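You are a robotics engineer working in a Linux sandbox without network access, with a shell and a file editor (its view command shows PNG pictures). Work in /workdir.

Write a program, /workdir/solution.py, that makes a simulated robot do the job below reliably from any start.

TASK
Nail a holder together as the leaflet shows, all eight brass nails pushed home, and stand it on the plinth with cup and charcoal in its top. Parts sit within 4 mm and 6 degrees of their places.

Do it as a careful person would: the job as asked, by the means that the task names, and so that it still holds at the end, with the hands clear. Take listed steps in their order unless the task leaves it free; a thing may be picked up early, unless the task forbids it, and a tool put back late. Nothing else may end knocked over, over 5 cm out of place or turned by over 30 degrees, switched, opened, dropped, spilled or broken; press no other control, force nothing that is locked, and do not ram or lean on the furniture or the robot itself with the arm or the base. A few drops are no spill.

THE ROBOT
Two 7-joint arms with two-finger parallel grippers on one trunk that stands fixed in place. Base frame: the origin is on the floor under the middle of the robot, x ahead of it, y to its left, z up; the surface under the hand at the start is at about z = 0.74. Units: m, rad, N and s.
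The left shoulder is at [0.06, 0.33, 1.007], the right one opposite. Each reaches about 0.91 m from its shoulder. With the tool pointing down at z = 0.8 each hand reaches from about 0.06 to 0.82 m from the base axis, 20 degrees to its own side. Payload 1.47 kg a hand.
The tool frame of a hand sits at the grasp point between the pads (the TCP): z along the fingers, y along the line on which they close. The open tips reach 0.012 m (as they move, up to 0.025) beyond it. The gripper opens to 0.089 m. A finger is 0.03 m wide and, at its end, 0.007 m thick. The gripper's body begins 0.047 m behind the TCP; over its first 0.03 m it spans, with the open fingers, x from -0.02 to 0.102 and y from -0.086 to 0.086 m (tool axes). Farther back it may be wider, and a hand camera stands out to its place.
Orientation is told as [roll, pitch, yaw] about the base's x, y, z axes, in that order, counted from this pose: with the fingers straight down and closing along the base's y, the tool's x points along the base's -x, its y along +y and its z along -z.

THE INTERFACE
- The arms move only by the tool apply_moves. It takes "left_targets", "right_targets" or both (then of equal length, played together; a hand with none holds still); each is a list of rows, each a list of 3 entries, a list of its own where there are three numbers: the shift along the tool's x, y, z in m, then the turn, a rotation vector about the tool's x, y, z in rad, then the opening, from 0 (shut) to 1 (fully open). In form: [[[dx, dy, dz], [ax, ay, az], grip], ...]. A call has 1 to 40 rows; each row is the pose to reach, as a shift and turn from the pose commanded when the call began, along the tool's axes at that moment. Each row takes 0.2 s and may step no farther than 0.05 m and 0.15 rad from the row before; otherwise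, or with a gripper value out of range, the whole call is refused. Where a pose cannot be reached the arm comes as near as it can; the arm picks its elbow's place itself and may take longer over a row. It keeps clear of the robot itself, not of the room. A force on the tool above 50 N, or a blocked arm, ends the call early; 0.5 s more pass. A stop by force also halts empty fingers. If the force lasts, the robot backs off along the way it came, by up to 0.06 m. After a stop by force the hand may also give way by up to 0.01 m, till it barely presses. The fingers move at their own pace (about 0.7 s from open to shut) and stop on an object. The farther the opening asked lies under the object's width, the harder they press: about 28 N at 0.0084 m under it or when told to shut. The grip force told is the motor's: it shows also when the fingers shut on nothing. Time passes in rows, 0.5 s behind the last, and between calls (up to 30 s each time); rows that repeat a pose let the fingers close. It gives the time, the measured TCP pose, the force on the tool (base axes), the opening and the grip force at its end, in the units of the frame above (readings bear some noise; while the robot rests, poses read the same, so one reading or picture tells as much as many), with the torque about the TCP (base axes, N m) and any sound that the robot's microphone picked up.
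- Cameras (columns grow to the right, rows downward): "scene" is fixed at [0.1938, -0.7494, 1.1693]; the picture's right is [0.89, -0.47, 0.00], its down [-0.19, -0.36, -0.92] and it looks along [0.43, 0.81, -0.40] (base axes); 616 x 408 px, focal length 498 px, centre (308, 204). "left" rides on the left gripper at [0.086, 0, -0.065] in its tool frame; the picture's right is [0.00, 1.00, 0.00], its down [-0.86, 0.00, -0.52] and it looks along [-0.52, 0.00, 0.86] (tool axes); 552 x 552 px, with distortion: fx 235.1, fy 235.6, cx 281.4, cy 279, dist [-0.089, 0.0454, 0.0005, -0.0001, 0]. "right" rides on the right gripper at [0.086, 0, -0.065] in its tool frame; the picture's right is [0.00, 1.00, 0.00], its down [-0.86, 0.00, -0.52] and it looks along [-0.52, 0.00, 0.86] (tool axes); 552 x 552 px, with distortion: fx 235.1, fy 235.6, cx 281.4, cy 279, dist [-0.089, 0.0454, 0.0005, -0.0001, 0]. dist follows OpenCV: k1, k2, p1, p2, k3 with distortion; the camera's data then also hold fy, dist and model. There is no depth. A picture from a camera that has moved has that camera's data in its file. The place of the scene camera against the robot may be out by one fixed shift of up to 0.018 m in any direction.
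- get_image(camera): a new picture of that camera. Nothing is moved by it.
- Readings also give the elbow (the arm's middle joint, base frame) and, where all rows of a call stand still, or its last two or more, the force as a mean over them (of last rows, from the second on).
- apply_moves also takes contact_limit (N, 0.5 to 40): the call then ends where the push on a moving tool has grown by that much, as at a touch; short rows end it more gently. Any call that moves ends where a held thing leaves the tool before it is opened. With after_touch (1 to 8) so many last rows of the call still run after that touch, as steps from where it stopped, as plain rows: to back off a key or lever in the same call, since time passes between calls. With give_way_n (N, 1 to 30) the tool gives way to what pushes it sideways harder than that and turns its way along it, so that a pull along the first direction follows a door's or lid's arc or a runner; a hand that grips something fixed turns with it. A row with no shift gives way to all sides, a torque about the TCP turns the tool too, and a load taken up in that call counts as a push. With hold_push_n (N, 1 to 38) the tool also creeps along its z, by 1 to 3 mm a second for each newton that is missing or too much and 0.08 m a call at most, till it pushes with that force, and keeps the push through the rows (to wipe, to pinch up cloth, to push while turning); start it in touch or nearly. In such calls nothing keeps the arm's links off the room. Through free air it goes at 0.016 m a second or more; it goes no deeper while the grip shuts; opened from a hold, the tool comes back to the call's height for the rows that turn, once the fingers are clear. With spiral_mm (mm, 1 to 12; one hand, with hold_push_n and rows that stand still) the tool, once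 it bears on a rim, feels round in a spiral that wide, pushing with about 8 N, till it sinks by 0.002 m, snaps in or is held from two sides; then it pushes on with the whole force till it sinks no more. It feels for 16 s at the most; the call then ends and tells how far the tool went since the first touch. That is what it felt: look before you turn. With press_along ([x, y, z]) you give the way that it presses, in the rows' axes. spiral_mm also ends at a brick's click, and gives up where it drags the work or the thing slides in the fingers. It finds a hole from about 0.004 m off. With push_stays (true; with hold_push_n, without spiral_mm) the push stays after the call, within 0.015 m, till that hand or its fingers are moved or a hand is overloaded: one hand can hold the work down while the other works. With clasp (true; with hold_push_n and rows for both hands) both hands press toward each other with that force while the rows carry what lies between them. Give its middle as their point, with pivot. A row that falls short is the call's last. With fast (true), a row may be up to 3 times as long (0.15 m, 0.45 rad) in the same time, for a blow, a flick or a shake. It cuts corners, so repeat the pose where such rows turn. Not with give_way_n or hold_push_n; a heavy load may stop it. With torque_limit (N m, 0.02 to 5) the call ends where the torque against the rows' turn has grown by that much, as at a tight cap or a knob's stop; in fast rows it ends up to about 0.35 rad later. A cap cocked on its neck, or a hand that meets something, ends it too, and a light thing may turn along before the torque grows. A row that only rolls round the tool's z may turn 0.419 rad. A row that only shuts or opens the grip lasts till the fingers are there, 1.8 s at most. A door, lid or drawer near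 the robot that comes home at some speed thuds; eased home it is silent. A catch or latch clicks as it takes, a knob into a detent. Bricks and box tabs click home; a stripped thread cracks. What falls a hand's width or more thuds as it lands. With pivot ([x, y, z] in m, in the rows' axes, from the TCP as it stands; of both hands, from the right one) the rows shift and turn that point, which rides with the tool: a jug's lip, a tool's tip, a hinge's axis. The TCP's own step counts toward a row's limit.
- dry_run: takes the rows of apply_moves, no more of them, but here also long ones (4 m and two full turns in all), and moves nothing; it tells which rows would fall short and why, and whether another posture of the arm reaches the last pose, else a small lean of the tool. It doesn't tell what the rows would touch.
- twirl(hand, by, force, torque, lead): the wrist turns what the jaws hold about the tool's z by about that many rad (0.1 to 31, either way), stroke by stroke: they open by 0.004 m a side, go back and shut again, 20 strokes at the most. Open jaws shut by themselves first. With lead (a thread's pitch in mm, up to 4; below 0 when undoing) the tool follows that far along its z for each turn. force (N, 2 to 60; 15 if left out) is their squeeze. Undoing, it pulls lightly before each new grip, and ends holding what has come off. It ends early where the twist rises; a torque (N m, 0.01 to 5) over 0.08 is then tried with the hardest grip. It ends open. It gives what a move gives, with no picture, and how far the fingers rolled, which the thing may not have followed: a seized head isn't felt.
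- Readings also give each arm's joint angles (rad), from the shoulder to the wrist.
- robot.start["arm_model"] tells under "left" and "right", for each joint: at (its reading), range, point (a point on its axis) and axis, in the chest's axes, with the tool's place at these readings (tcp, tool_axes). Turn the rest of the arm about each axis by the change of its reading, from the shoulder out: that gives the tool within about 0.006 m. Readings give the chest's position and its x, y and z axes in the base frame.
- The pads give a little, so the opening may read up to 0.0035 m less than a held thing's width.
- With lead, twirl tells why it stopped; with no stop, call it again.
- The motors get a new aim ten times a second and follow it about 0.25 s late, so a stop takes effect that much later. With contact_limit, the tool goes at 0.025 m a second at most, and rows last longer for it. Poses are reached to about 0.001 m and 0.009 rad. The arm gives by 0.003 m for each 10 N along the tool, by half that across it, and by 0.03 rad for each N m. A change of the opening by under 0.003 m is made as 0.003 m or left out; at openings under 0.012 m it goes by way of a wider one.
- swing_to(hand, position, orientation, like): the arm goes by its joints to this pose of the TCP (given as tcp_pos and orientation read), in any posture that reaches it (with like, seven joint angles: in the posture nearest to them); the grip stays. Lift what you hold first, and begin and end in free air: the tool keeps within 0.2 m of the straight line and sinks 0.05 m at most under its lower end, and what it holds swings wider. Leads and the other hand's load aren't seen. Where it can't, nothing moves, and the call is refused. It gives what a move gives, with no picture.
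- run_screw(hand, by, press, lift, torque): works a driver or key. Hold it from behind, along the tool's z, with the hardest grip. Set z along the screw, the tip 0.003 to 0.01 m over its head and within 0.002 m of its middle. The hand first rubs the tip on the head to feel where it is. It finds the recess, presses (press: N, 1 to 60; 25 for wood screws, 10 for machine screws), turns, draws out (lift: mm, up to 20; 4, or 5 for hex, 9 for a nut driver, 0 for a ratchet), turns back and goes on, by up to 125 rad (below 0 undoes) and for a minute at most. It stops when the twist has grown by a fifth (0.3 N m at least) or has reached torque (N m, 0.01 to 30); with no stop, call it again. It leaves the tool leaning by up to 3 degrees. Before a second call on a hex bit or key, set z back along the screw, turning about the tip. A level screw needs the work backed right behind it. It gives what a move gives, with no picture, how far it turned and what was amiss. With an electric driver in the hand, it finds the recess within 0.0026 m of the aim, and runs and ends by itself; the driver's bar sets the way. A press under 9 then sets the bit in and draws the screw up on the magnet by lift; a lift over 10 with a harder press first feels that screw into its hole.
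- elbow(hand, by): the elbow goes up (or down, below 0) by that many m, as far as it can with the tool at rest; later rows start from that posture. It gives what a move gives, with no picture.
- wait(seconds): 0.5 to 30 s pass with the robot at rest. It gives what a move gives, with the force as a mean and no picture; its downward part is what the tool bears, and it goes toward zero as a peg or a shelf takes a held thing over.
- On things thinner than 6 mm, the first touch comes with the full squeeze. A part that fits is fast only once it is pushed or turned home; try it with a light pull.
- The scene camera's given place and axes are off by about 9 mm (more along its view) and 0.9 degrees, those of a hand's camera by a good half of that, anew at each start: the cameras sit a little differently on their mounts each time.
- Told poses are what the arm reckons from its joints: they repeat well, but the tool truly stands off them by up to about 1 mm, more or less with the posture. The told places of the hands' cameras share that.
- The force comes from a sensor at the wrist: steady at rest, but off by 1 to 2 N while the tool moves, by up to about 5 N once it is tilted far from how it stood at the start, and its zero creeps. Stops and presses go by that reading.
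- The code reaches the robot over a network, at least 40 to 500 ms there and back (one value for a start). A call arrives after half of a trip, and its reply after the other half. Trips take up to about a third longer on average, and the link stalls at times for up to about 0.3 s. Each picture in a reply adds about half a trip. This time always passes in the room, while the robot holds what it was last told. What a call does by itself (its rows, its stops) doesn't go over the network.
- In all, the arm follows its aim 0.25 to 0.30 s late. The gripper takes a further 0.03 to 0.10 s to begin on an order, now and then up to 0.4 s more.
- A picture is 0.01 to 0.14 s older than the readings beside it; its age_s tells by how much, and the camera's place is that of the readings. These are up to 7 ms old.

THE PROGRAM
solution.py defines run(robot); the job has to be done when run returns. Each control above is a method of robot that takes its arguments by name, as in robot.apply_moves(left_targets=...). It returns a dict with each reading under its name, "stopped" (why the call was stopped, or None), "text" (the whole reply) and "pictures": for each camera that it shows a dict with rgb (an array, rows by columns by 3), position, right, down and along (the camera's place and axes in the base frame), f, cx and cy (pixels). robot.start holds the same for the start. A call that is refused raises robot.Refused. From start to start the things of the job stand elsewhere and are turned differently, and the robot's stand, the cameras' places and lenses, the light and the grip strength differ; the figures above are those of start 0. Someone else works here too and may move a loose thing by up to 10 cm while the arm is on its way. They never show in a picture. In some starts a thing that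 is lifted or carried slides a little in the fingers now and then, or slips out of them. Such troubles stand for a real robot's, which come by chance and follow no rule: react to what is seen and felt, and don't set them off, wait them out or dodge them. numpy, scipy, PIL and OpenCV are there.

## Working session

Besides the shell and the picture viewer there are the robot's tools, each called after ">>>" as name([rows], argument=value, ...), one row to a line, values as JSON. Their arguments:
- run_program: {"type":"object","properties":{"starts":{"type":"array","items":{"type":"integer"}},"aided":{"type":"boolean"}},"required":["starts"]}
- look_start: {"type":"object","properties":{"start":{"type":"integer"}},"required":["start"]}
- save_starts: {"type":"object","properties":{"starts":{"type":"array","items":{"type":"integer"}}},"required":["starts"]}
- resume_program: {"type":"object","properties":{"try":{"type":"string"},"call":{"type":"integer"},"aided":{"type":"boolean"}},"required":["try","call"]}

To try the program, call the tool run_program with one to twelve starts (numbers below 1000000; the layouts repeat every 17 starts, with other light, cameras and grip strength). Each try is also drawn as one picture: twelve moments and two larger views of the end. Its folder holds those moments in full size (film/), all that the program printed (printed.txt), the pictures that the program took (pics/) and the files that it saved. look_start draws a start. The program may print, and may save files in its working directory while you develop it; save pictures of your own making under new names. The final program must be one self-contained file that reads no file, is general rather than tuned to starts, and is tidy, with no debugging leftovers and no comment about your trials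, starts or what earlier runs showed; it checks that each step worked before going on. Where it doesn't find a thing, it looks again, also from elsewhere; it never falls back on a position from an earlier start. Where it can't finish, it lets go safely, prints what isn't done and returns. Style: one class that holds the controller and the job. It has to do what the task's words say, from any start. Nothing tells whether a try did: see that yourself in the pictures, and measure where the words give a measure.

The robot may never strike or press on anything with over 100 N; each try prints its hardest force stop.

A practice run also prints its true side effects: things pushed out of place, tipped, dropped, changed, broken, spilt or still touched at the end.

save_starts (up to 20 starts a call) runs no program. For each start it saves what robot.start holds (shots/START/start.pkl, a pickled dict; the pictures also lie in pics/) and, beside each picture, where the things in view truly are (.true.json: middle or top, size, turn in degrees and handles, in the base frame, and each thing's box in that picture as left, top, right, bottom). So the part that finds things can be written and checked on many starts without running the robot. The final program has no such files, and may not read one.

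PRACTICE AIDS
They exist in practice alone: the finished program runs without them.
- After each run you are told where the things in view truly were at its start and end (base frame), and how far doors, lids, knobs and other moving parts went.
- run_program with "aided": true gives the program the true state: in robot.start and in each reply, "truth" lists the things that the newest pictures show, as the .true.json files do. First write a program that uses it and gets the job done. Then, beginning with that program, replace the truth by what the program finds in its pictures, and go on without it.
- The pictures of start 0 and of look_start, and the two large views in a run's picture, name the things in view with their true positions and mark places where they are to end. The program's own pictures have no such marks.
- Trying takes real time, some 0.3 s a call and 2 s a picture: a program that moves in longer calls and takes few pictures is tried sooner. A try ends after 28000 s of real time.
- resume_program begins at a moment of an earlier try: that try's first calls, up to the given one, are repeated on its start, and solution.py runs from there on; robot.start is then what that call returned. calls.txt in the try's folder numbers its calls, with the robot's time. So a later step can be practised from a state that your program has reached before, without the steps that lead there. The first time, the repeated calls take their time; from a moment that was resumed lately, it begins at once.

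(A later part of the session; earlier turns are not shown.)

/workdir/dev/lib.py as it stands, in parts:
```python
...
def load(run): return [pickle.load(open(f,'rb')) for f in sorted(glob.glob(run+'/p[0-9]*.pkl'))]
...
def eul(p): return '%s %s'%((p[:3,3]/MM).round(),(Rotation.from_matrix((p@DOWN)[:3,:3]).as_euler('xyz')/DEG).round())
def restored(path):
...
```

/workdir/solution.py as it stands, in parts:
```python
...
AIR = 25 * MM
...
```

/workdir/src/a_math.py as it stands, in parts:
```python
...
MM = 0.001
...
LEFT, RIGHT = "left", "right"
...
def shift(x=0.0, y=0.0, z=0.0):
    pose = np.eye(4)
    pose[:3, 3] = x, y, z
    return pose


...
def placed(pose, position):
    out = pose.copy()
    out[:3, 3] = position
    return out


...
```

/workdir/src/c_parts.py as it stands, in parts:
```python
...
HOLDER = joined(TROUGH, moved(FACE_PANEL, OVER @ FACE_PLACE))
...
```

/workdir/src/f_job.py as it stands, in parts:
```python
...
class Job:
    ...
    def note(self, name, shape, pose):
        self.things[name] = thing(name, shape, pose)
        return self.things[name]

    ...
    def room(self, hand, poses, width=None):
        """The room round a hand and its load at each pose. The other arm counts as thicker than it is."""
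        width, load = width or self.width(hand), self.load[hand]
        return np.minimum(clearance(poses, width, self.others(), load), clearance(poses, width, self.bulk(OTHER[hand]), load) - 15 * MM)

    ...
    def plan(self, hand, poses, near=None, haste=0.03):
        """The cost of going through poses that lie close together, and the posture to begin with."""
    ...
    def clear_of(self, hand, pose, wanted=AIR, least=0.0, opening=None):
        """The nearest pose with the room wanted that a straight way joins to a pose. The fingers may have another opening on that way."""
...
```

```bash
cd /workdir && cat src/j_work.py; cat dev/hooks.py; cat dev/x_all.py
```

```text
    # Nailing

    def next_nail(self):
        """The nail in a hand, or else one that is easy to take. Those on the work or near bay B go first, as they are in the way."""
        def judge(nail):
            return min([way.cost for way in self.picks(nail, nail.kind.grips)] + [10]) / 4

        bay = (self.things["jig"].pose @ BAY_B)[:3, 3]
        options = [(10 * norm(nail.pose[:3, 3] - bay) - 50 * nail.pose[2, 3], nail) for nail in self.loose_nails()]
        return self.load[LEFT] or self.load[RIGHT] or self.cheapest(options, judge) or self.find_nail()

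    def reseat(self, hand):
        """Passes a nail that sits badly to the other hand, so that it can be taken anew."""
        load = self.load[hand]
        self.hand_over(hand, self.cheapest([(grip.cost, grip) for grip in load.kind.between if can_pass(load.grip, grip)]))

    def peck(self, hand, guesses, depth):
        """Tries guesses of a mouth's pose and of the nail's pose in the hand. Gives the first that lets the point pass a depth in mm."""
        for mouth, nail in guesses:
            start, goal = (mouth @ shift(z=(depth + more) * MM - NAIL_LENGTH) @ inverse(nail) for more in (-2.5, 5))
            self.move(hand, start)
            self.move(hand, goal, 1, 0.7 * MM, contact_limit=3)
            self.log("peck", depth, (inverse(goal) @ self.measured(hand))[:3, 3] / MM)  #dev
            if (goal - self.measured(hand))[:3, 3] @ mouth[:3, 2] < 3.2 * MM:
                return mouth, nail
            self.move(hand, start)
        raise Missed("a nail missed its hole")

    def set_nail(self, name, hole):
        """Sticks a nail through a hole of a keyhole panel into the side panel under it."""
        panel = self.things[name]
        mouth = panel.pose @ shift(*hole) @ OVER
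        targets = [(abs(yaw) / 40, mouth @ turn(z=(side + yaw) * DEG) @ at_mm(z=-10)) for side in (-90, 90) for yaw in both_ways(15, 30)]
        hand, target = self.fetch(self.next_nail(), targets)
        load, mouth = self.load[hand], placed(target, mouth[:3, 3])
        inward = shift(*-7 * MM * np.sign(hole[1]) * panel.pose[:3, 1])

        def at(depth):
            return mouth @ shift(z=depth * MM - NAIL_LENGTH) @ inverse(load.pose)

        # A first look tells how the nail leans, a touch on the panel how far it stands out, a second look where the hole is.
        self.make_way(OTHER[hand], at(16))
        self.travel(hand, inward @ at(-10), at(16))
        self.measure_load(hand, [self.picture(hand)], [0.01, 0.002, 0, 0.5, 0, 0], shift(*load.pose[:3, 3]))
        room = clearance([at(9)], load.width, self.others())[0]
        if abs(load.pose[1, 2]) > 0.42 or room < -MM or self.plan(hand, [at(-10), at(9)])[0] == np.inf:
            self.reseat(hand)
            raise Trouble("a nail leans too much in the fingers")
        self.move(hand, inward @ at(-10))
        if self.move(hand, inward @ at(8), 18 * MM, 0.6 * MM, contact_limit=3):
            raise Trouble("a nail doesn't stand out of the fingers")
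        touch = self.measured(hand)
        self.move(hand, inverse(inward) @ shift(z=8 * MM) @ self.aim[hand])
        view = self.picture(hand)
        self.confirm(panel, [view], SEATED)
        point, darkness = hole_in(view, placed(mouth, carry(panel.pose, hole)))
        self.log("hole", (point - carry(panel.pose, hole)) / MM, darkness)  #dev
        if darkness < 0.05:
            raise Trouble("a nail hole isn't to be seen")
        mouth = placed(mouth, point)
        load.pose = load.pose @ shift(z=-carry(inverse(mouth) @ touch @ load.pose, NAIL_POINT)[2])
        self.measure_load(hand, [view], [0.01, 0.002, 0, 0.03, 0, 0], shift(*carry(load.pose, NAIL_POINT)))
        self.log("in hand", load.pose, "nominal", inverse(load.grip.tool))  #dev

        # Neither a lean toward the camera nor the hole in the side panel shows, so these are felt for.
        self.snapped = False
        try:
            load.pose = self.peck(hand, [(mouth, nudged(load.pose, (0, 0, 0, 0, lean * DEG, 0))) for lean in both_ways(4, 8, 12, 16)], 0)[1]
            mouth = self.peck(hand, [(shift(*panel.pose[:3, :2] @ offset) @ mouth, load.pose) for offset in SPIRAL], THICK)[0]
        except Missed:
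            self.move(hand, at(-10), contact_limit=15)
            self.reseat(hand)
            raise
        self.press(hand, at(15), 16)
        self.log("pushed to", (inverse(mouth) @ self.held(hand).pose)[:3, 3] / MM + (0, 0, 20), self.force(hand), "lean", lean)  #dev
        self.let_go(hand)
        self.nails_left -= 1
        self.standing = hand, placed(turn_between(self.aim[hand][:3, 2], mouth[:3, 2]) @ self.aim[hand], mouth[:3, 3])
        self.move(hand, at(-8))

    def nail(self, name, hole):
        """Sets a nail and presses on it with the shut finger tips till it snaps home."""
        if not self.standing:
            self.set_nail(name, hole)
        hand, mouth = self.standing
        leans = [(abs(lean) / 2, turn(y=lean * DEG) @ shift(lean / 3 * MM, 0, -tip_reach(0))) for lean in both_ways(7, 14, 20)]
        tips = self.cheapest(leans, lambda tips: min(self.plan(hand, [mouth @ at_mm(z=-23) @ tips, mouth @ tips])[0], 99))

        def at(height):
            return mouth @ at_mm(z=-height) @ tips

        self.make_way(OTHER[hand], at(0))
        self.travel(hand, at(23), at(0))
        self.set_fingers(hand, 0)
        self.press(hand, at(0), 42)
        height = (at(0) - self.measured(hand))[:3, 3] @ mouth[:3, 2]
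        self.log("pressed to", height / MM, self.force(hand), self.snapped)  #dev
        self.move(hand, at(30))
        if not self.snapped:
            self.set_fingers(hand, WIDE_OPEN)
            if height > 9.5 * MM or not brass_at(self.picture(hand), carry(mouth, [0, 0, HEAD_HALF - max(height, 2 * HEAD_HALF)])):
                self.standing, self.nails_left = None, self.nails_left + 1
                self.note_nail("fallen nail", mouth @ at_mm(z=-10))
                raise Trouble("a nail is loose")
            if height > 2 * HEAD_HALF + 1.5 * MM or self.variety < 2:
                raise Trouble("a nail doesn't go home")
        self.standing = None

    def join(self, name, panel, *parts):
        """Takes a nailed panel and the parts under it as one thing from now on."""
        self.note(name, KINDS[name].shape, self.things.pop(panel).pose @ inverse(FACE_PLACE))
        for part in parts:
            del self.things[part]

    # The job

    def stand_clear(self):
        """Gets the hands into free air on their own sides."""
        for hand in sorted(OTHER, key=lambda hand: bool(self.load[hand])):
            self.withdraw(hand)
        for hand in (LEFT, RIGHT, LEFT):
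            with contextlib.suppress(Trouble):
                self.make_way(hand, shift(0.45, 0, TABLE_TOP + 0.15) @ DOWN)

    def recover(self):
        """Looks at what a hand holds, lays it down if it keeps causing trouble, and finds what is lost."""
        self.stand_clear()
        for hand, load in self.load.items():
            if load and load.shape is not NAIL:
                self.inspect(hand)
            if load and self.variety % 3 == 0:
                self.set_aside(load)
        for item in [item for item in self.things.values() if item.lost]:
            self.find_again(item)

    def persist(self, steps):
        """Does the last step. After trouble it does so again with more variety, and first mends the placings just before it.

        Gives the trouble that is left.
        """
        placings = list(itertools.takewhile(lambda step: step[1] == self.place, steps[-2::-1]))[::-1]
        for self.variety in range(TRIES):
            try:
                if self.variety:
                    self.recover()
                for _, step, *arguments in placings * bool(self.variety and not self.standing) + steps[-1:]:
                    step(*arguments)
                return None
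            except (Trouble, self.robot.Refused, ValueError) as trouble:
                self.log("TROUBLE", trouble, "" if isinstance(trouble, Trouble) else _tb.format_exc()[-900:])  #dev
                print("T#%d" % self.robot.n, str(trouble)[:60])  #dev
                self.save("trouble")  #dev
                if self.variety == TRIES - 1:
                    return trouble

    def steps(self):
        def nailing(panel):
            return [(f"push nail {number} home in {panel}", self.nail, panel, hole) for number, hole in enumerate(HOLES, 1)]

        half = turn(z=np.pi)
        return [("find the things", self.survey),
                ("stand side panel 1 in bay A", self.place, "side panel 1", "jig", BAY_A @ SIDE_PLACES[1]),
                ("stand side panel 2 in bay A", self.place, "side panel 2", "jig", BAY_A @ SIDE_PLACES[0]),
                ("lay keyhole panel 1 on", self.place, "keyhole panel 1", "jig", BAY_A @ FACE_PLACE),
                *nailing("keyhole panel 1"),
                ("", self.join, "trough", "keyhole panel 1", "side panel 1", "side panel 2"),
                ("turn it over into bay B", self.place, "trough", "jig", BAY_B @ OVER),
                ("lay keyhole panel 2 on", self.place, "keyhole panel 2", "jig", BAY_B @ FACE_PLACE),
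                *nailing("keyhole panel 2"),
                ("", self.join, "holder", "keyhole panel 2", "trough"),
                ("stand the holder on the plinth", self.place, "holder", "plinth", ON_PLINTH, half @ ON_PLINTH),
                ("hang the cup in the holder", self.place, "cup", "holder", CUP_PLACE, CUP_PLACE @ half),
                ("lay the charcoal in the cup", self.place, "charcoal", "cup", CHARCOAL_PLACE, CHARCOAL_PLACE @ half)]

    def work(self):
        steps = self.steps()
        for number in range(len(steps)):
            _ = steps[number][0]  #dev
            if number < getattr(self, "done", 0): continue  #dev
            self.log("=== STEP", _)  #dev
            trouble = self.persist(steps[:number + 1])
            if trouble:
                print(f"Stopped because {trouble}. Not done:", "; ".join(name for name, *_ in steps[number:] if name))
                break
            self.done = number + 1; self.save("after " + _)  #dev
        else:
            print("The holder is nailed together and stands on the plinth with cup and charcoal.")
        for hand in OTHER:
            with contextlib.suppress(Trouble, self.robot.Refused):
                if self.load[hand]:
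                    self.set_aside(self.load[hand])
        with contextlib.suppress(Trouble, self.robot.Refused):
            self.stand_clear()


def run(robot):
    Job(robot).work()


import warnings; warnings.simplefilter('ignore')
import pickle as _pk, time as _time, sys, traceback as _tb
np.set_printoptions(suppress=True, linewidth=250)
_LOG = open('log.txt', 'w'); _T0 = _time.time(); _N = [0]
def _fmt(a):
    if isinstance(a, np.ndarray):
        if a.shape == (4, 4): return '<%s %s>' % (_fmt((a[:3, 3] / MM).round(1)), _fmt((Rotation.from_matrix(a[:3, :3]).as_euler('xyz') / DEG).round(1)))
        return '[' + ' '.join('%g' % round(float(x), 4) for x in a.ravel()) + ']'
    if isinstance(a, (float, np.floating)): return '%g' % round(float(a), 4)
    return str(a)
def _log(self, *a):
    _LOG.write('#%d %.0fs ' % (getattr(self.robot, 'n', 0), self.readings['clock']) + ' '.join(_fmt(x) for x in a) + '\n'); _LOG.flush()
def _trace(self, tag, hand):
    r = self.readings; m = self.measured(hand)
    extra = [l for l in r['text'].splitlines() if not l.startswith(('left_', 'right_', 'clock', 'chest', 'left joints', 'right joints'))]
    self.log('  .', tag, hand[0], m @ DOWN, 'e', ((m[:3, 3] - self.aim[hand][:3, 3]) / MM).round(1), 'F', self.force(hand), 'w', round(self.width(hand) / MM, 1), r[hand + '_finger_force'], *(['q', self.joints(hand).round(1)] if tag == 'swing' else []), *[e.replace('the force on the tool changed by as much as was asked; the commanded pose now lies on the row\'s line, as far along as the tool got', 'CONTACT') for e in extra])
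def _keep(self, hand, picture, view):
    p = dict(picture); p.update(cam=hand, name=sys._getframe(2).f_code.co_name + '<' + sys._getframe(3).f_code.co_name, camera=view.camera, tool=view.tool, width=view.width, truth=self.robot.truth, call=self.robot.n, aim=dict(self.aim), widths={h: self.width(h) for h in OTHER},
             things={k: v.pose for k, v in self.things.items()}, load={h: (l.name, l.pose) if l else None for h, l in self.load.items()})
    _pk.dump(p, open('p%03d.pkl' % _N[0], 'wb')); view.n = _N[0]; self.log('  . pic', _N[0], hand[0], p['name']); _N[0] += 1
Job.log, Job.trace, Job.keep = _log, _trace, _keep
class _Spy:
    def __init__(s, robot): s.r = robot; s.start = robot.start; s.Refused = robot.Refused; s.n = 0; s.truth = None
    def __getattr__(s, name):
        def call(**k):
            out = getattr(s.r, name)(**k)
            s.n += 1
            if name == 'get_image': s.truth = out.get('truth')
            return out
        return call
import io as _io, base64 as _b64
def _named():
    d = {k: v for k, v in globals().items() if isinstance(v, SimpleNamespace) and k.isupper()}
    for k, v in KINDS.items():
        d['kind ' + k] = v
        for i, g in enumerate(v.all_grips): d['grip %s %d' % (k, i)] = g
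    return d
def _save(self, label):
    ids = {id(v): k for k, v in _named().items()}
    class P(_pk.Pickler):
        def persistent_id(s, o): return ids.get(id(o))
    with open('state%04d.pkl' % self.robot.n, 'wb') as f: P(f).dump({k: v for k, v in vars(self).items() if k != 'robot'})
    self.log('=== STATE', self.robot.n, label)
def _restore(self, text, n):
    names = _named()
    class U(_pk.Unpickler):
        def persistent_load(s, k): return names[k]
    vars(self).update(U(_io.BytesIO(_b64.b64decode(text))).load()); self.robot.n = n
Job.save = _save
def _job(robot):
    if '_STATE' not in globals(): return Job(_Spy(robot))
    self = Job.__new__(Job); self.robot = _Spy(robot); _restore(self, *_STATE); return self
def run(robot):
    self=_job(robot)
    try: self.work()
    except Exception: print(_tb.format_exc()[-700:])
    print('real',round(_time.time()-_T0),'cpu',round(_time.process_time()))
```

```bash
cd /workdir && cat src/g_find.py; cat dev/lib.py; cat dev/L dev/G
```

```text
    # Finding

    def find_jig(self):
        view = self.picture(LEFT)
        for point in ((0.55, 0.1), (0.65, 0.25), (0.45, -0.05), None):
            guess = search([view], JIG, shift(z=TABLE_TOP), (0.3, -0.3), (0.9, 0.45), np.arange(-30, 31, 2) * DEG, 1, 4 * MM)[0][1]
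            if jig_in(view, guess, 0.02, np.arange(-2, 3) * DEG)[1] > 0.45:
                return guess
            if point:
                view = self.look(LEFT, np.r_[point, TABLE_TOP], 0.42, 0)
        raise Trouble("the jig isn't to be seen")

    def survey(self):
        """Looks the table over, calibrates both cameras on the jig and finds the things."""
        jig = self.find_jig()
        self.note("jig", JIG, jig)
        self.note("borders", BORDERS, jig)
        self.note("unseen", union(box((-300, 400), (-600, 600), (0, 90)), moved(LEAFLET, shift(0.1))), jig)
        views = {LEFT: [], RIGHT: []}
        for hand, x, y, distance, yaw in SURVEY:
            views[hand].append(self.look(hand, carry(jig, [x, y, 0.02]), distance, yaw * DEG + 0.4 * self.variety))
        jigs = []
        for hand in (RIGHT, LEFT):
            nearest = sorted(views[hand], key=lambda view: norm(view.camera[:2, 3] - jig[:2, 3]))[:4]
            jig, agreement, self.correction[hand] = calibrated(nearest, jig)
            jigs.append(jig)
            self.log("calibrated", hand, agreement, jig, self.correction[hand])  #dev
            if agreement < 0.5:
                raise Trouble(f"the {hand} camera can't be calibrated on the jig")
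            for view in views[hand]:
                view.camera = view.told @ self.correction[hand]
                view.free = free_of_hand(view, 2.5 * MM)
        del self.things["unseen"]
        jig = shift(*np.mean(jigs, 0)[:3, 3]) @ turn(z=heading(np.mean(jigs, 0)))
        self.note("jig", JIG, jig)
        self.note("borders", BORDERS, jig)
        views = views[LEFT] + views[RIGHT]
        foot = search(views, LEAFLET, shift(z=TABLE_TOP), carry(jig, [0.05, -0.2, 0]), carry(jig, [0.25, 0.2, 0]),
                      heading(jig) + np.arange(-10, 11, 2) * DEG, 1, 5 * MM)[0][1]
        self.note("leaflet", LEAFLET, fit_pose(views, LEAFLET, foot, LYING, solids_at(JIG, jig))[0])
        for name in ("keyhole panel 1", "keyhole panel 2", "side panel 1", "side panel 2", "plinth", "nail block", "cup", "charcoal"):
            self.locate(name, views, *(jig[:2, 3] + TABLE))
        for name, (shape, panel) in STANDS.items():
            first, second = self.things[panel + " 1"].pose, self.things[panel + " 2"].pose
            self.note(name, shape, shift(*(first[:2, 3] + second[:2, 3]) / 2, TABLE_TOP) @ turn(z=heading(first)))
        self.locate_nails(views, *(jig[:2, 3] + TABLE))

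    def locate(self, name, views, low, high):
        """Searches the views for a thing that rests in its usual way between two corners."""
        kind, others, best = KINDS[name.rstrip(" 12")], self.others(name, *STANDS), 0.2
        for score, pose in search(views, kind.shape, shift(z=TABLE_TOP) @ kind.rest, low, high, kind.yaws, 10):
            if score * 0.95 > best:
                pose, agreement, _ = fit_pose(views, kind.shape, pose, LYING, solids_of(others), (4, 2, 1.5))
                core = carry(pose, 0.7 * kind.shape.corners + 0.3 * kind.shape.corners.mean(0))
                if score * agreement > best and gaps(core, others).min() > 0:
                    best = score * agreement
                    self.note(name, kind.shape, pose)
        self.log("located", name, best, self.things[name].pose if best > 0.2 else None)  #dev
        if best <= 0.2:
            raise Trouble(f"the {name} isn't to be seen")

    def new_brass(self, views, low, high):
        """Where the views show brass between two corners that isn't a known nail, loose or driven."""
        jig, items = self.things["jig"].pose, [item for item in self.others("table") if item.shape is not NAIL]
        holes = np.vstack([carry(jig @ bay @ FACE_PLACE, HOLES) for bay in (BAY_A, BAY_B)])[:-self.nails_left]
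        for plainness, spot in brass_spots(views, solids_of(items), low, high):
            if gaps(spot[None], self.loose_nails())[0] > 3 * MM and (norm(holes - spot) > 8 * MM).all():
                yield plainness, spot, solids_of(items)

    def note_nail(self, kind, pose):
        self.nails_seen += 1
        return self.note(f"{kind} {self.nails_seen}", NAIL, pose)

    def locate_nails(self, views, low, high):
        for plainness, spot, solids in self.new_brass(views, low, high):
            if len(self.loose_nails()) < self.nails_left and plainness > 0.09:
                pose, like = resting_nail(views, spot, solids, LYING_NAILS)
                self.log("nail", plainness, like, pose)  #dev
                if like * plainness > 0.085:
                    self.note_nail("nail", pose)

    def looks_at(self, points, distance=0.25, yaws=()):
        """Views of as many of the points as a free hand can look at."""
        views = []
        for point, yaw in zip(points, [*yaws, *self.chance.uniform(0.5, 1.5, len(points)) * np.pi]):
            hand = min(OTHER, key=lambda hand: norm(point - self.arm[hand].point[0]) + bool(self.load[hand]))
            with contextlib.suppress(NoWay):
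                self.make_way(OTHER[hand], shift(*point) @ shift(z=distance - 0.07) @ DOWN)
                self.set_fingers(hand, WIDE_OPEN)
                views.append(self.look(hand, point, distance, yaw))
        if not views:
            raise Trouble("no hand can look there")
        return views

    def lookouts(self, place=None):
        """Views with the corners of the area that they cover: first round a place, if given, then of the whole table."""
        jig = self.things["jig"].pose
        if place is not None:
            middle = np.clip(place[:2], *(jig[:2, 3] + TABLE * 0.8))
            points = at_height(middle + np.array(circle(0.085, 5)) + self.chance.normal(0, 0.01, (5, 2)), TABLE_TOP + 0.02)
            yield self.looks_at(points), middle - 0.2, middle + 0.2
        points = carry(jig, [(x, y, 0.02) for y in np.linspace(-0.42, 0.38, 7) for x in (-0.15, 0, 0.17) if x <= 0 or abs(y) > 0.25])
        yield self.looks_at(points + self.chance.normal(0, 0.01, points.shape)), *(jig[:2, 3] + TABLE * 1.05)

    def find_nail(self, place=None):
        """Looks for one more nail, with a close look at everything that might be one."""
        for views, low, high in self.lookouts(place):
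            for plainness, spot, solids in itertools.islice(self.new_brass(views, low, high), 3 + self.variety):
                yaws = (np.arange(4) + self.chance.uniform()) * np.pi / 2
                near = self.looks_at([spot - 0.045 * turn(z=yaw)[:3, 0] for yaw in yaws], 0.15, yaws)
                pose, like = fallen_nail(near, spot, solids, self.chance)
                self.log("fallen nail", plainness, spot / MM, like, pose)  #dev
                if like > 0.6:
                    return self.note_nail("fallen nail", pose)
        raise Trouble("a nail isn't to be seen")

    def find_again(self, item):
        """Looks for a thing that has been moved or has fallen, and gives it as it now lies."""
        if item.shape is NAIL:
            del self.things[item.name]
            return self.find_nail(item.pose[:3, 3])
        item.lost, others = True, self.others(item.name)
        for views, low, high in self.lookouts(item.pose[:3, 3]):
            resting = [pose for _, pose in search(views, item.shape, shift(z=TABLE_TOP) @ item.kind.rest, low, high, item.kind.yaws, 6)]
            fits = [weighed_fit(views, item.shape, pose, LYING, others, 1.05) for pose in [item.pose] + resting]
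            fits += [weighed_fit(views, item.shape, pose, LOOSE, others, 1)
                     for pose in [item.pose] + search_fallen(views, item.shape, others, low, high, self.chance)]
            pose, merit = max(fits, key=lambda fit: fit[1])
            self.log("found", item.name, merit, pose, np.array([fit[1] for fit in fits]).round(2))  #dev
            if merit > 0.55 - 0.02 * self.variety:
                return self.note(item.name, item.shape, pose)
        raise Trouble(f"the {item.name} isn't to be seen")
import glob,pickle,sys,time,os
for f in sorted(glob.glob('/workdir/src/[a-z]_*.py')): pass
exec(''.join(open(f).read() for f in sorted(glob.glob('/workdir/src/[a-z]_*.py'))))
np.set_printoptions(suppress=True,linewidth=200)
def load(run): return [pickle.load(open(f,'rb')) for f in sorted(glob.glob(run+'/p[0-9]*.pkl'))]
def overlay(view,items,S=600,pad=15,gamma=0.7,others=(),window=None,spacing=2*MM):
    uv=[]; sol=sum((solids_at(s,p) for s,p in items),[])+list(others)
    for s,p in items:
        sm=edge_samples(s,spacing); i=visible_edges(view,sm,p,sol); uv.append(project(view,carry(p,sm.points[i])))
    uv=np.vstack(uv) if uv else np.zeros((0,2))
    if window is not None: c=np.array(window[:2]); h=window[2]
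    elif len(uv): c=(uv.min(0)+uv.max(0))/2; h=(uv.max(0)-uv.min(0)).max()/2+pad
    else: c=np.array([276,276]); h=276
    k=S/(2*h); im=cv2.warpAffine((255*(view.rgb[:,:,::-1]/255.)**gamma).astype(np.uint8),np.array([[k,0,-(c[0]-h)*k],[0,k,-(c[1]-h)*k]]),(S,S),flags=cv2.INTER_CUBIC)
    for q in (uv-c+h)*k: cv2.circle(im,(int(q[0]*8),int(q[1]*8)),7,(255,255,0),-1,cv2.LINE_AA,3)
    return im
def sheet(ims,cols,name='tmp/m.png',labels=None):
    ims=[np.ascontiguousarray(i) for i in ims]
    if labels is not None:
        for i,l in zip(ims,labels): cv2.putText(i,str(l),(4,16),0,0.5,(0,255,255),1,cv2.LINE_AA)
    H=max(i.shape[0] for i in ims); W=max(i.shape[1] for i in ims)
    ims=[cv2.copyMakeBorder(i,0,H-i.shape[0],0,W-i.shape[1],0) for i in ims]
    while len(ims)%cols: ims.append(np.zeros_like(ims[0]))
    cv2.imwrite('/workdir/'+name,np.vstack([np.hstack(ims[i:i+cols]) for i in range(0,len(ims),cols)]))
def shapefit(make,par,pose,views,spread,mount=None,reaches=(5,4,3,2,2,1.5,1.5),perview=False,others=(),pspread=3.0):
    names=list(par); p0=np.array([par[n] for n in names],float); n=len(names)
    base=make(**par); sm=edge_samples(base,2*MM); E=base.edges[sm.edge]
    sp=np.r_[spread,[pspread*MM]*n,[0.005]*3+[0.01]*3 if mount is not None else [1e-7]*6,([0.0003]*3+[0.001]*3)*len(views) if perview else []]
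    x=np.zeros(len(sp)); cams=[v.camera.copy() for v in views]; cache={}
    def shp(x):
        key=x[6:6+n].tobytes()
        if key not in cache: cache[key]=make(**dict(zip(names,p0+x[6:6+n]/MM)))
        return cache[key]
    def pts(x):
        C=shp(x).corners; return carry(pose@nudge(x),C[E[:,0]]*(1-sm.part)+C[E[:,1]]*sm.part)
    def cam(x,k): return cams[k]@nudge(x[6+n:12+n])@(nudge(x[12+n+6*k:]) if perview else np.eye(4))
    for reach in reaches:
        P=pts(x); T=pose@nudge(x); obs=[]; sm.points=carry(inverse(T),P)
        for k,v in enumerate(views):
            v.camera=cam(x,k); i=visible_edges(v,sm,T,solids_at(shp(x),T)+list(others))
            if len(i): obs.append((k,i)+find_edges(v,P[i],sm.along[i]@T[:3,:3].T,reach))
        def mis(x):
            P=pts(x); return np.concatenate([dot(project(views[k],P[i],cam(x,k))-f,a) for k,i,f,a,w in obs])
        w=np.concatenate([o[4] for o in obs]); x=solve(mis,w,sp,reach*0.6,x); r=mis(x)
    print('n',len(r),'score',(w*np.exp(-r*r)).mean().round(3),'med',np.median(abs(r[w>0.5])).round(3))
    for k,v in enumerate(views): v.camera=cam(x,k)
    out={k:round(float(v),2) for k,v in zip(names,p0+x[6:6+n]/MM)}; T=pose@nudge(x)
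    print(out,(T[:3,3]/MM).round(1),(rotvec(T)/DEG).round(2)); 
    if mount is not None: print('mount',(x[6+n:12+n]*1000).round(2))
    return out,T
MOUNT = shift(0.0868, 0.0007, -0.0643) @ turn(y=-31.1 * DEG) @ turn(z=90 * DEG)
def survey_run(s): return sorted(glob.glob('/workdir/runs/00[567]_start%d'%s))[-1]
def all_truth(P):
    out=[]
    for p in P:
        for t in p['truth'] or []:
            if not any(t['name']==u['name'] and norm(np.array(t['centre'])-u['centre'])<0.004 for u in out): out.append(t)
    return out
def view_of(p,corr=None,margin=None):
    v=make_view(p,inverse(p['tool'])@told_camera(p),inverse(told_camera(p))@p['camera'] if corr is None else corr,p['width'],(margin or 2.5)*MM); v.hand=p['cam']
    if 'widths' in p: o=OTHER[v.hand]; v.partner=solids_of([hand_at(p['aim'][o],p['widths'][o])])
    return v
def survey(s):
    P=load(survey_run(s)); C=pickle.load(open('/workdir/tmp/cal.pkl','rb'))[s]
    return [view_of(p,C[p['cam']][1]) for p in P],C[LEFT][0],all_truth(P)
def true_things(T,J):
    o=[('jig',JIG,J)]
    for t in T:
        c=t['centre']; B=shift(c[0],c[1],0.74); y=t.get('yaw',0)*DEG; n=t['name']
        if n=='small plinth': o.append(('plinth',PLINTH,B@turn(z=y)))
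        if n=='tin cup': o.append(('cup',CUP,B@turn(z=y)))
        if n=='charcoal tablet': o.append(('charcoal',CHARCOAL,B))
        if n=='nail block': o.append(('nail block',NAIL_BLOCK,B@turn(z=y+np.pi/2)))
        if n=='slotted block': o.append(('slotted',SLOTTED_BLOCK,B@turn(z=y)))
        if n=='panel rest': o.append(('rack',RACK,B@turn(z=y+np.pi/2)))
        if n=='leaflet': o.append(('leaflet',LEAFLET,B@turn(z=y+np.pi/2)@shift(-0.0975)))
        if n=='drilled side panel': o.append(('side',SIDE_PANEL,B@turn(z=y+np.pi)@SIDE_REST))
        if n=='drilled keyhole panel': o.append(('face',FACE_PANEL,B@turn(z=y+np.pi)@FACE_REST))
    return o
def known_solids(s,V,J,T):
    O=true_things(T,J)
    if not any(o[0]=='leaflet' for o in O):
        c=J[:2,3]; p=search(V,LEAFLET,shift(z=0.74),c+(0.05,-0.15),c+(0.25,0.15),np.arange(-10,11,2)*DEG,1,5*MM)[0][1]
        O.append(('leaflet',LEAFLET,fit_pose(V,LEAFLET,p,[0.01,0.01,0.001,0.002,0.002,0.1],solids_at(JIG,J))[0]))
    return O,sum((solids_at(o[1],o[2]) for o in O),[])
class _Fake:
    def __init__(s,n): s.start=pickle.load(open('/workdir/shots/%d/start.pkl'%n,'rb'))
def offline_job(s):
    self=Job(_Fake(s)); O=pickle.load(open('/workdir/tmp/O%d.pkl'%s,'rb')); n={}
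    SH={'jig':JIG,'plinth':PLINTH,'cup':CUP,'charcoal':CHARCOAL,'nail block':NAIL_BLOCK,'slotted':SLOTTED_BLOCK,'rack':RACK,'leaflet':LEAFLET,'side':SIDE_PANEL,'face':FACE_PANEL}
    for k,p in O:
        n[k]=n.get(k,0)+1
        self.note({'side':'side panel %d'%n[k],'face':'keyhole panel %d'%n[k],'slotted':'slotted block'}.get(k,k),SH[k],p@CHARCOAL_REST if k=='charcoal' else p)
    self.note('borders',BORDERS,self.things['jig'].pose)
    for i,p in enumerate(pickle.load(open('/workdir/tmp/N%d.pkl'%s,'rb'))): self.note('nail %d'%(i+1),NAIL,p)
    return self
Job.log=lambda *a:None
def eul(p): return '%s %s'%((p[:3,3]/MM).round(),(Rotation.from_matrix((p@DOWN)[:3,:3]).as_euler('xyz')/DEG).round())
def restored(path):
    import io
    d = {k: v for k, v in globals().items() if isinstance(v, SimpleNamespace) and k.isupper()}
    for k, v in KINDS.items():
        d['kind ' + k] = v
        for i, g in enumerate(v.all_grips): d['grip %s %d' % (k, i)] = g
    class U(pickle.Unpickler):
        def persistent_load(s, k): return d[k]
    self = Job.__new__(Job); vars(self).update(U(open(path,'rb')).load()); return self
#!/bin/bash
awk -v a=$2 -v b=$3 '{n=substr($1,2)+0; if(n>=a&&n<=b)print}' /workdir/runs/$1/log.txt | sed 's/it found no way there; nothing moved//; s/   \. / /' | sed "s/the force on the tool changed by as much as was asked/CONTACT/; s/; the commanded pose.*//" | cut -c1-${4:-210}
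#!/bin/bash
# summary lines: G run from to width
awk -v a=${2:-0} -v b=${3:-9999} '{n=substr($1,2)+0} n>=a && n<=b' /workdir/runs/$1/log.txt | grep -v "  \. \|STATE" | sed 's/ by \[/ by[/; s/\([0-9]\.[0-9][0-9]\)[0-9]*/\1/g' | cut -c1-${4:-150}
```

```bash
cd /workdir && dev/L 026_start24 570 605 230
```

```text
#570 1247s move r <[529.6 -13.6 887.7] [0 4.1 -179.7]> e [0.7 -0.3 -0.2] F [0.2 -0.5 1] w 0 22.6
#571 1252s move r <[530.2 -13.5 873.5] [0 4 -179.7]> e [-0.4 -0.2 8.6] F [0 -0.7 1.5] w 0 21.6 stopped in row 22 (right hand): CONTACT
#571 1252s    press 8.5809 [-0.2312 0.2037 -0.0164] 0.5137 [0.1625 0.1988]
#572 1254s move r <[530.7 -13 873.1] [-0.1 4.2 -179.7]> e [0.7 0.1 2.6] F [-1 -1.1 5.5] w 0 21.9
#572 1254s    press 8.1443 [-0.6993 -0.2953 -0.0518] 4.5769 [0.8661 0.5894]
#573 1256s move r <[531 -12.6 873] [-0.2 4.4 -179.8]> e [1.5 0.8 5.6] F [-1 -1.5 9.8] w 0 21.9
#573 1256s    press 8.0218 [-0.9904 -0.695 -0.0741] 8.8664 [0.5532 0.9794]
#574 1257s move r <[530.7 -12.7 872.6] [-0.4 4.6 -179.7]> e [2 1.4 8.2] F [-0.9 -0.9 11.9] w 0 22
#574 1257s    press 7.645 [-0.6629 -0.5941 -0.0499] 10.9521 [0.3011 0.3745]
#575 1258s move r <[530.8 -13.2 868.5] [-0.4 4.6 -179.7]> e [2.5 1.4 7.2] F [0.2 -0.3 9.8] w 0 21.4 heard: snap
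#575 1258s    press 3.5498 [-0.4642 -0.0846 -0.0341] 8.7761 [-0.6402 -0.2204]
#576 1260s move r <[530.8 -13.4 868.9] [0 4 -179.7]> e [0.5 -0.1 0.4] F [-0.2 -0.8 2] w 0 22.6
#576 1260s pressed to 3.9492 [-0.2 -0.8 2] True
#577 1261s move r <[528.9 -13.5 894.9] [-0.1 4.1 -179.7]> e [0.5 -0.2 0.1] F [0 -0.5 0.9] w 0 22.4
#577 1261s === STATE 577 after push nail 4 home in keyhole panel 2
#577 1261s === STEP 
#577 1261s === STATE 577 after 
#577 1261s === STEP stand the holder on the plinth
#577 1261s fetch holder right 1.1 g9 right 1.8 g9
#578 1267s move r <[529.1 -13.4 894.7] [0 4.1 -179.7]> e [0.7 -0.1 -0.1] F [0.1 -0.5 0.9] w 88.7 0
#579 1270s swing r <[462.9 -55 881.6] [-0.4 -19.7 -179.6]> e [0.1 0.2 -0] F [1.3 -0.5 -0.6] w 88.7 0.1 q [0.5 0.4 0.1 1.8 0.2 1.3 0.5]
#580 1271s move r <[463.6 -54.9 866.9] [-0.4 -19.7 -179.6]> e [0.8 0.3 0.3] F [1.1 -0.7 -0.5] w 88.7 0.1
#581 1271s pic 78 r take<fetch
#581 1271s refit holder 0.6299 <[484.3 -55 801.2] [0.3 -0.3 -0.1]> by [0.476 0.0474 -0.0369] [-0.0314 0.0094 -0.1071] 17
#582 1274s move r <[463.4 -55.1 866.7] [-0.4 -19.7 179.9]> e [0.1 -0 0.1] F [1.2 -0.8 -0.6] w 88.7 0
#583 1277s move r <[463.2 -55.7 826.1] [-0.4 -19.7 179.9]> e [-0.1 -0.6 -0.5] F [1.2 -0.8 -0.6] w 88.7 0.1
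#584 1278s move r <[463.6 -55.3 826.3] [-0.4 -19.7 179.9]> e [0.3 -0.2 -0.3] F [1.2 -0.5 -0.5] w 82 27.8
#585 1283s move r <[463.4 -55.2 922] [-0.4 -19.8 179.9]> e [0.1 -0.1 0.4] F [1.1 -0.9 -2.5] w 82 27.9
#586 1286s move r <[463.3 -55.3 935.9] [-0.3 -19.8 179.8]> e [0 -0.2 -0.7] F [1.1 -0.8 -3] w 82 28.3
#587 1290s swing r <[470.2 -164.6 946] [26.5 -1.8 151.6]> e [-0.4 0 -0.1] F [0.2 0.7 -1.7] w 82 28.2 q [0.8 0.3 -0.3 1.8 -0.1 1.5 1]
#588 1293s swing r <[476.1 -279.5 893] [32 41.8 150.2]> e [0.2 0.4 -0.2] F [-2.1 2 -0.6] w 82 28.2 q [1.9 0.7 -1.5 2.4 -0.2 0.8 1.3]
#589 1294s swing r <[539.9 -346 869.9] [0.9 69.9 125.3]> e [0.1 -0.1 -0.4] F [-3.4 2.4 0] w 82 27.8 q [1.7 1.2 -1.4 2.5 -0.3 0.2 1.8]
#590 1296s move r <[540 -346.1 854.8] [-0 70.2 124.4]> e [0.2 -0.2 -0.5] F [-3.6 2.3 0.1] w 82 27.7
#591 1296s pic 79 r place<persist
#591 1296s refit holder 0.6462 <[553.5 -366.9 872.1] [-3.4 -84.7 -52.2]> by [-3.3146 0.6167 0.8373] [-0.0302 -5.4994 -0.3246] 27
#591 1296s refit plinth 0.7116 <[553.8 -365.7 738.6] [-0.1 0 125.2]> by [-0.3419 0.9579 -0.7636] [0.0617 -0.1099 0.5288] 10
#592 1299s move r <[540.8 -347 850.9] [-1.8 75.5 123.4]> e [-0.1 -0.5 0.3] F [-3.9 2.3 0] w 82 27.7
#593 1304s move r <[541.5 -346.7 813] [-1.9 75.6 123.1]> e [0.6 -0.2 4.9] F [-4 2.3 1.9] w 81.5 27.6 stopped in row 13 (right hand): CONTACT
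#594 1305s move r <[541.6 -346.7 813] [-1.9 75.6 123.1]> e [0.7 -0.2 0] F [-4 2.2 1.9] w 81.5 28.1
#595 1306s move r <[541.6 -346.7 813] [-1.9 75.6 123.1]> e [0.7 -0.2 0] F [-3.9 2.4 1.7] w 88.7 0
#596 1313s move r <[541 -346.6 957.8] [-1.9 75.5 123.1]> e [0.1 -0.1 -0.2] F [-3.8 2.3 -0.2] w 89.2 0.1
#597 1313s pic 80 r place<persist
#597 1313s refit plinth 0.4415 <[550.1 -369.4 739.8] [-0.1 -0 127.7]> by [-3.7109 -3.6512 1.1706] [0.0384 0.0416 2.5068] 23
#597 1313s sits holder 0.1585 <[-0.2 -0.5 -0.1] [0.1 -0 0.2]>
#597 1313s refit holder 0.27 <[548.2 -360.5 845.2] [174.3 -86.2 130.8]> by [-4.9872 5.6561 10.231] [-2.7923 -2.5546 -0.1339] 25
#597 1313s TROUBLE the holder isn't where it was 
#597 1313s === STATE 597 trouble
#598 1320s swing r <[491.8 -331.1 974.2] [24.8 35.1 137.3]> e [0.5 -0.1 0] F [-1.3 1.6 -0.6] w 89.5 0.1 q [1.9 0.6 -1.8 2.2 -0.1 1 1.1]
#599 1322s swing r <[499.3 -322.2 959.2] [21.4 17.9 120.4]> e [0.4 0.1 -0.4] F [-0.3 0.8 -1.6] w 89.5 0.2 q [1.1 0.2 -0.9 2 -0.3 1.3 1.4]
#600 1324s swing r <[419.4 -299.8 959.2] [-0.2 0.1 135]> e [-0.6 0.2 -0.8] F [0.4 -0.3 -1.2] w 89.2 0.4 q [0.4 -0.4 -0.3 2.4 -0.1 1.1 1]
#601 1326s swing r <[553.2 -353.3 912.7] [-3.1 23.6 169.3]> e [0.4 0.3 -1] F [-1.2 0 0.4] w 89.2 0.2 q [0 -0.1 -0.1 2.4 -0 0.3 0.1]
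#602 1326s pic 81 r look<looks_at
#603 1328s swing r <[507.6 -284.6 913.1] [-5.7 23.5 171.7]> e [-0.5 -0.2 -0.7] F [-1.6 -0.2 0.3] w 89.5 0.6 q [0.1 -0.2 -0 2.6 -0 0.3 0.2]
#604 1328s pic 82 r look<looks_at
#605 1331s swing r <[484.6 -316.3 933.8] [0.1 -0.1 141.7]> e [0.1 0.2 -0.7] F [0.2 -0.6 -1.1] w 89.5 0.3 q [0 -0.1 0 2.3 0 1 0.7]
```

```bash
cd /workdir && cat > dev/t_clear.py <<'EOF'
exec(open('/workdir/dev/lib.py').read())
self=restored('runs/026_start24/state0597.pkl')
p=pickle.load(open('runs/026_start24/p080.pkl','rb'))
self.note('holder',HOLDER,p['things']['holder'])
pose=placed(self.aim[RIGHT],np.array([541.0,-346.5,813])*MM)
self.readings['right_width']=0.0887
for d in (np.array([0,0,1]),-pose[:3,2]):
    poses=[shift(*d*f)@pose for f in np.arange(0,0.2,0.005)]
    print((self.room(RIGHT,poses)/MM).round(1))
    print([round(self.plan(RIGHT,[q,pose])[0],1) for q in poses[::2]])
print(eul(self.clear_of(RIGHT,pose,AIR,0.05)))
print(self.arm[RIGHT].range)
EOF
python3 dev/t_clear.py
```

```text
[-5.8 -5.8 -0.9  1.   0.5  0.1 -0.3 -0.8 -1.2 -1.6 -1.9 -2.3 -2.7 -3.2 -3.  -3.3 -3.4 -3.5 -3.4 -3.2 -2.1 -1.3 -0.6  1.8  6.8  9.6 14.1 18.3 23.3 28.3 33.3 38.3 43.3 48.3 52.5 56.2 60.8 65.8 67.4
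 68.7]
[np.float64(0.7), np.float64(0.7), np.float64(0.7), np.float64(0.7), np.float64(0.7), np.float64(0.7), np.float64(0.8), np.float64(0.8), np.float64(0.8), np.float64(0.8), np.float64(0.9), np.float64(0.9), np.float64(1.0), np.float64(1.0), np.float64(1.0), np.float64(1.1), np.float64(1.1), np.float64(1.2), np.float64(1.2), np.float64(1.2)]
[-5.8 -9.5 -8.1 -7.  -5.7 -4.5 -3.2 -2.1 -5.8 -9.5 -8.1 -7.  -5.7 -4.5 -3.2 -2.1 -5.8 -9.5 -8.1 -7.  -5.7 -4.5 -3.2 -2.  -0.7  0.5  1.8  3.   4.3  5.5  6.8  7.8  4.1  4.6  3.7  4.9  3.2  6.   3.5
  5.6]
[np.float64(0.7), np.float64(0.7), np.float64(0.7), np.float64(0.7), np.float64(0.7), np.float64(0.7), np.float64(0.7), np.float64(0.7), np.float64(0.7), np.float64(0.7), np.float64(0.8), np.float64(0.8), np.float64(0.8), np.float64(0.8), np.float64(0.9), np.float64(0.9), np.float64(0.9), np.float64(0.9), np.float64(1.0), np.float64(1.0)]
[ 541. -346.  958.] [ -2.  76. 123.]
[[-3.05433  3.05433]
 [-2.02458  2.05949]
 [-3.05433  3.05433]
 [-0.05236  3.15905]
 [-3.05433  3.05433]
 [-1.65806  3.10669]
 [-3.05433  3.05433]]
```

```bash
cd /workdir && dev/G 026_start24 605 800 200; dev/L 026_start24 738 750 230
```

```text
#610 1336s found holder 0.27 <[419.7 -201.5 843.3] [159.3 38.5 146.2]> [0.18 0 0 0 0 0 0 0.18 0.18 0.22 0 0.23 0.25 0.24 0.2 0.11 0.12 0.28 0.16 0.21 0.24 0.2 0.04 0.01 0.19 0.15 0.23 0.16 0.15 0.16 0
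#648 1421s found holder 0.24 <[241.2 351.8 793.1] [-118.1 -5.9 -90.5]> [0.15 0 0 0 0 0 0 0.14 0.15 0.14 0.15 0.09 0.19 0.11 0.14 0.12 0.13 0.11 0.24 0.1 0.15 0.17 0.15 0.2 0.11 0.12 0.07 0.14 0.16 0.1
#648 1421s TROUBLE the holder isn't to be seen 
#658 1464s found holder 0.24 <[371.4 -408.7 841.7] [153.1 39.2 -166.4]> [0.15 0 0 0 0 0 0 0.16 0 0.22 0 0.14 0.01 0.2 0.18 0.14 0.14 0.23 0.25 0.18 0.13 0.15 0.19 0.16 0.18 0.17 0.07 0.25 0 0.21 0.11]
#695 1562s found holder 0.69 <[634.6 -367.9 786.5] [10.4 -4.1 70.6]> [0.14 0 0 0 0 0 0 0.14 0.7 0.7 0.22 0.2 0.16 0.21 0.22 0.22 0.16 0.15 0.21 0.15 0.21 0.2 0.18 0.16 0.15 0.13 0.11 0.19 0.15 0.15 0.
#695 1562s fetch holder right 1.1 g9 right 1.8 g9
#698 1597s refit holder 0.71 <[635 -368.4 786.4] [10.3 -4.1 70.4]> by[0.43 -0.48 -0.11] [-0.02 -0.12 -0.16] 10
#708 1619s refit holder 0.65 <[552.9 -366.9 871.8] [-3.9 -83.8 -51.2]> by[-3.48 0.90 1.03] [-0.41 -6.19 -0.47] 24
#708 1619s refit plinth 0.49 <[560.2 -378.1 738.5] [-0 0.1 121.7]> by[6.42 -12.36 -0.10] [-0.08 0.08 -3.49] 25
#708 1619s TROUBLE the plinth isn't where it was 
#715 1633s refit holder 0.64 <[419.8 -324.7 941.3] [-0.8 -13.1 -89.3]> by[-0.21 -0.77 0.95] [-0.35 -0.70 0.12] 53
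#715 1633s aside holder right 0 276
#732 1674s found plinth 0.83 <[535.3 -339.5 739.6] [-0 -0 124.6]> [0.3 0.84 0.33 0 0 0.37 0.13 0.29 0.8 0.8 0.8 0.8 0.8 0.8 0.8 0.8 0.8 0.8 0.8 0.19 0.8 0.11 0.12 0.08 0.28 0.24 0.8 0.14 0.27 0.25 0.2
#742 1707s found holder 0.76 <[494 -219.1 785.3] [-0.2 -9.3 -44.9]> [0.43 0 0 0 0 0 0 0.76 0.76 0.76 0.76 0.76 0.76 0.76 0.76 0.19 0.76 0.2 0.13 0.12 0.76 0.13 0.19 0.74 0.22 0.17 0.01 0.18 0.12 0.2 0
#742 1707s fetch holder right 0.2 g56 right 0.0 g56
#745 1743s refit holder 0.72 <[494.2 -219 785.2] [-0.2 -9.3 -44.8]> by[0.17 0.11 -0.10] [-0.00 -0.02 0.09] 9
#748 1750s TROUBLE the right hand met something 
#760 1768s found holder 0.73 <[493.9 -219 785.2] [-0.2 -9.3 -45]> [0.74 0 0 0 0 0 0 0.71 0.7 0.7 0.27 0.7 0.39 0.14 0.7 0.24 0.06 0.03 0.01 0.7 0.22 0.33 0.03 0.11 0.02 0.15 0.03 0.38 0.22 0.2 0.21]
#760 1768s fetch holder right 0.2 g57 right 0.0 g57
#764 1796s refit holder 0.68 <[493.6 -219.3 784.8] [-0.2 -9.3 -45.1]> by[-0.31 -0.35 -0.43] [0.01 0.02 -0.09] 11
#767 1804s TROUBLE the right hand met something 
#780 1823s found holder 0.78 <[493.6 -219.1 785.1] [-0.2 -9.3 -45.1]> [0.78 0 0 0 0 0 0 0.75 0.75 0.11 0.22 0.23 0.13 0.75 0.01 0.22 0.19 0.19 0.14 0.1 0.2 0.03 0.1 0.19 0.18 0.18 0.74 0.33 0.19 0.2 0
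#780 1823s fetch holder right 0.2 g57 right 0.0 g57
#783 1850s refit holder 0.70 <[493.6 -219 784.7] [-0.2 -9.2 -45.3]> by[-0.02 0.08 -0.40] [-0.03 0.07 -0.12] 13
#786 1858s TROUBLE the right hand met something 
#738 1702s pic 136 r look<looks_at
#739 1705s swing r <[408.9 -264.3 982.4] [0.2 -0.2 -122]> e [0.1 -0 0.1] F [-0.1 -0.7 0.7] w 88.7 0.2 q [0.2 -0.4 -0 2.4 -0 1.2 -0.8]
#740 1705s pic 137 r look<looks_at
#741 1707s swing r <[457.5 -314.5 977.6] [7.1 9.3 -139.7]> e [-0.5 0 0.1] F [-0.5 -0.9 1.4] w 88.7 0.1 q [0.1 -0.4 -0 2.5 -0 0.9 -0.6]
#742 1707s pic 138 r look<looks_at
#742 1707s found holder 0.7617 <[494 -219.1 785.3] [-0.2 -9.3 -44.9]> [0.43 0 0 0 0 0 0 0.76 0.76 0.76 0.76 0.76 0.76 0.76 0.76 0.19 0.76 0.2 0.13 0.12 0.76 0.13 0.19 0.74 0.22 0.17 0.01 0.18 0.12 0.2 0.15]
#742 1707s fetch holder right 0.2 g56 right 0.0 g56
#743 1742s swing r <[516.8 -262.9 930.2] [77.1 0 45.1]> e [0.2 -0 0.7] F [1.5 -3.1 -3.7] w 88.7 0.1 q [-0.3 0.9 0.2 1.2 0.6 2.2 2.3]
#744 1743s move r <[535.5 -260.3 906.5] [77.1 0 45.2]> e [0.2 -0.2 0.3] F [1.8 -3.2 -3.3] w 88.7 0
#745 1743s pic 139 r take<fetch
#745 1743s refit holder 0.7289 <[494.2 -219 785.2] [-0.2 -9.3 -44.8]> by [0.1749 0.1171 -0.1079] [-0.0071 -0.0275 0.0996] 9
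#746 1746s move r <[535.3 -260.4 906.2] [77.1 0 45.1]> e [-0.2 -0.5 0] F [1.6 -3.1 -3.7] w 22 0
#747 1749s move r <[536.5 -260 859.9] [77.1 0 45.1]> e [1 -0.1 28.7] F [1.6 -2.9 -1.6] w 21.3 0 stopped in row 4 (right hand): CONTACT
#748 1750s move r <[535.5 -260 905.3] [77.1 0.1 45.1]> e [-0 -0.1 -0.9] F [1.4 -3.2 -4.1] w 22 0
#748 1750s TROUBLE the right hand met something 
#748 1750s === STATE 748 trouble
#749 1752s move r <[520.1 -261.9 907.9] [77.1 0 45.1]> e [-0.9 0.2 -1.3] F [1.5 -3.2 -4.4] w 21.5 0
#750 1754s move r <[520.4 -262 908.1] [77.1 0 45.1]> e [-0.6 0.1 -1.1] F [1.7 -3.1 -3.8] w 88.5 0.1
```

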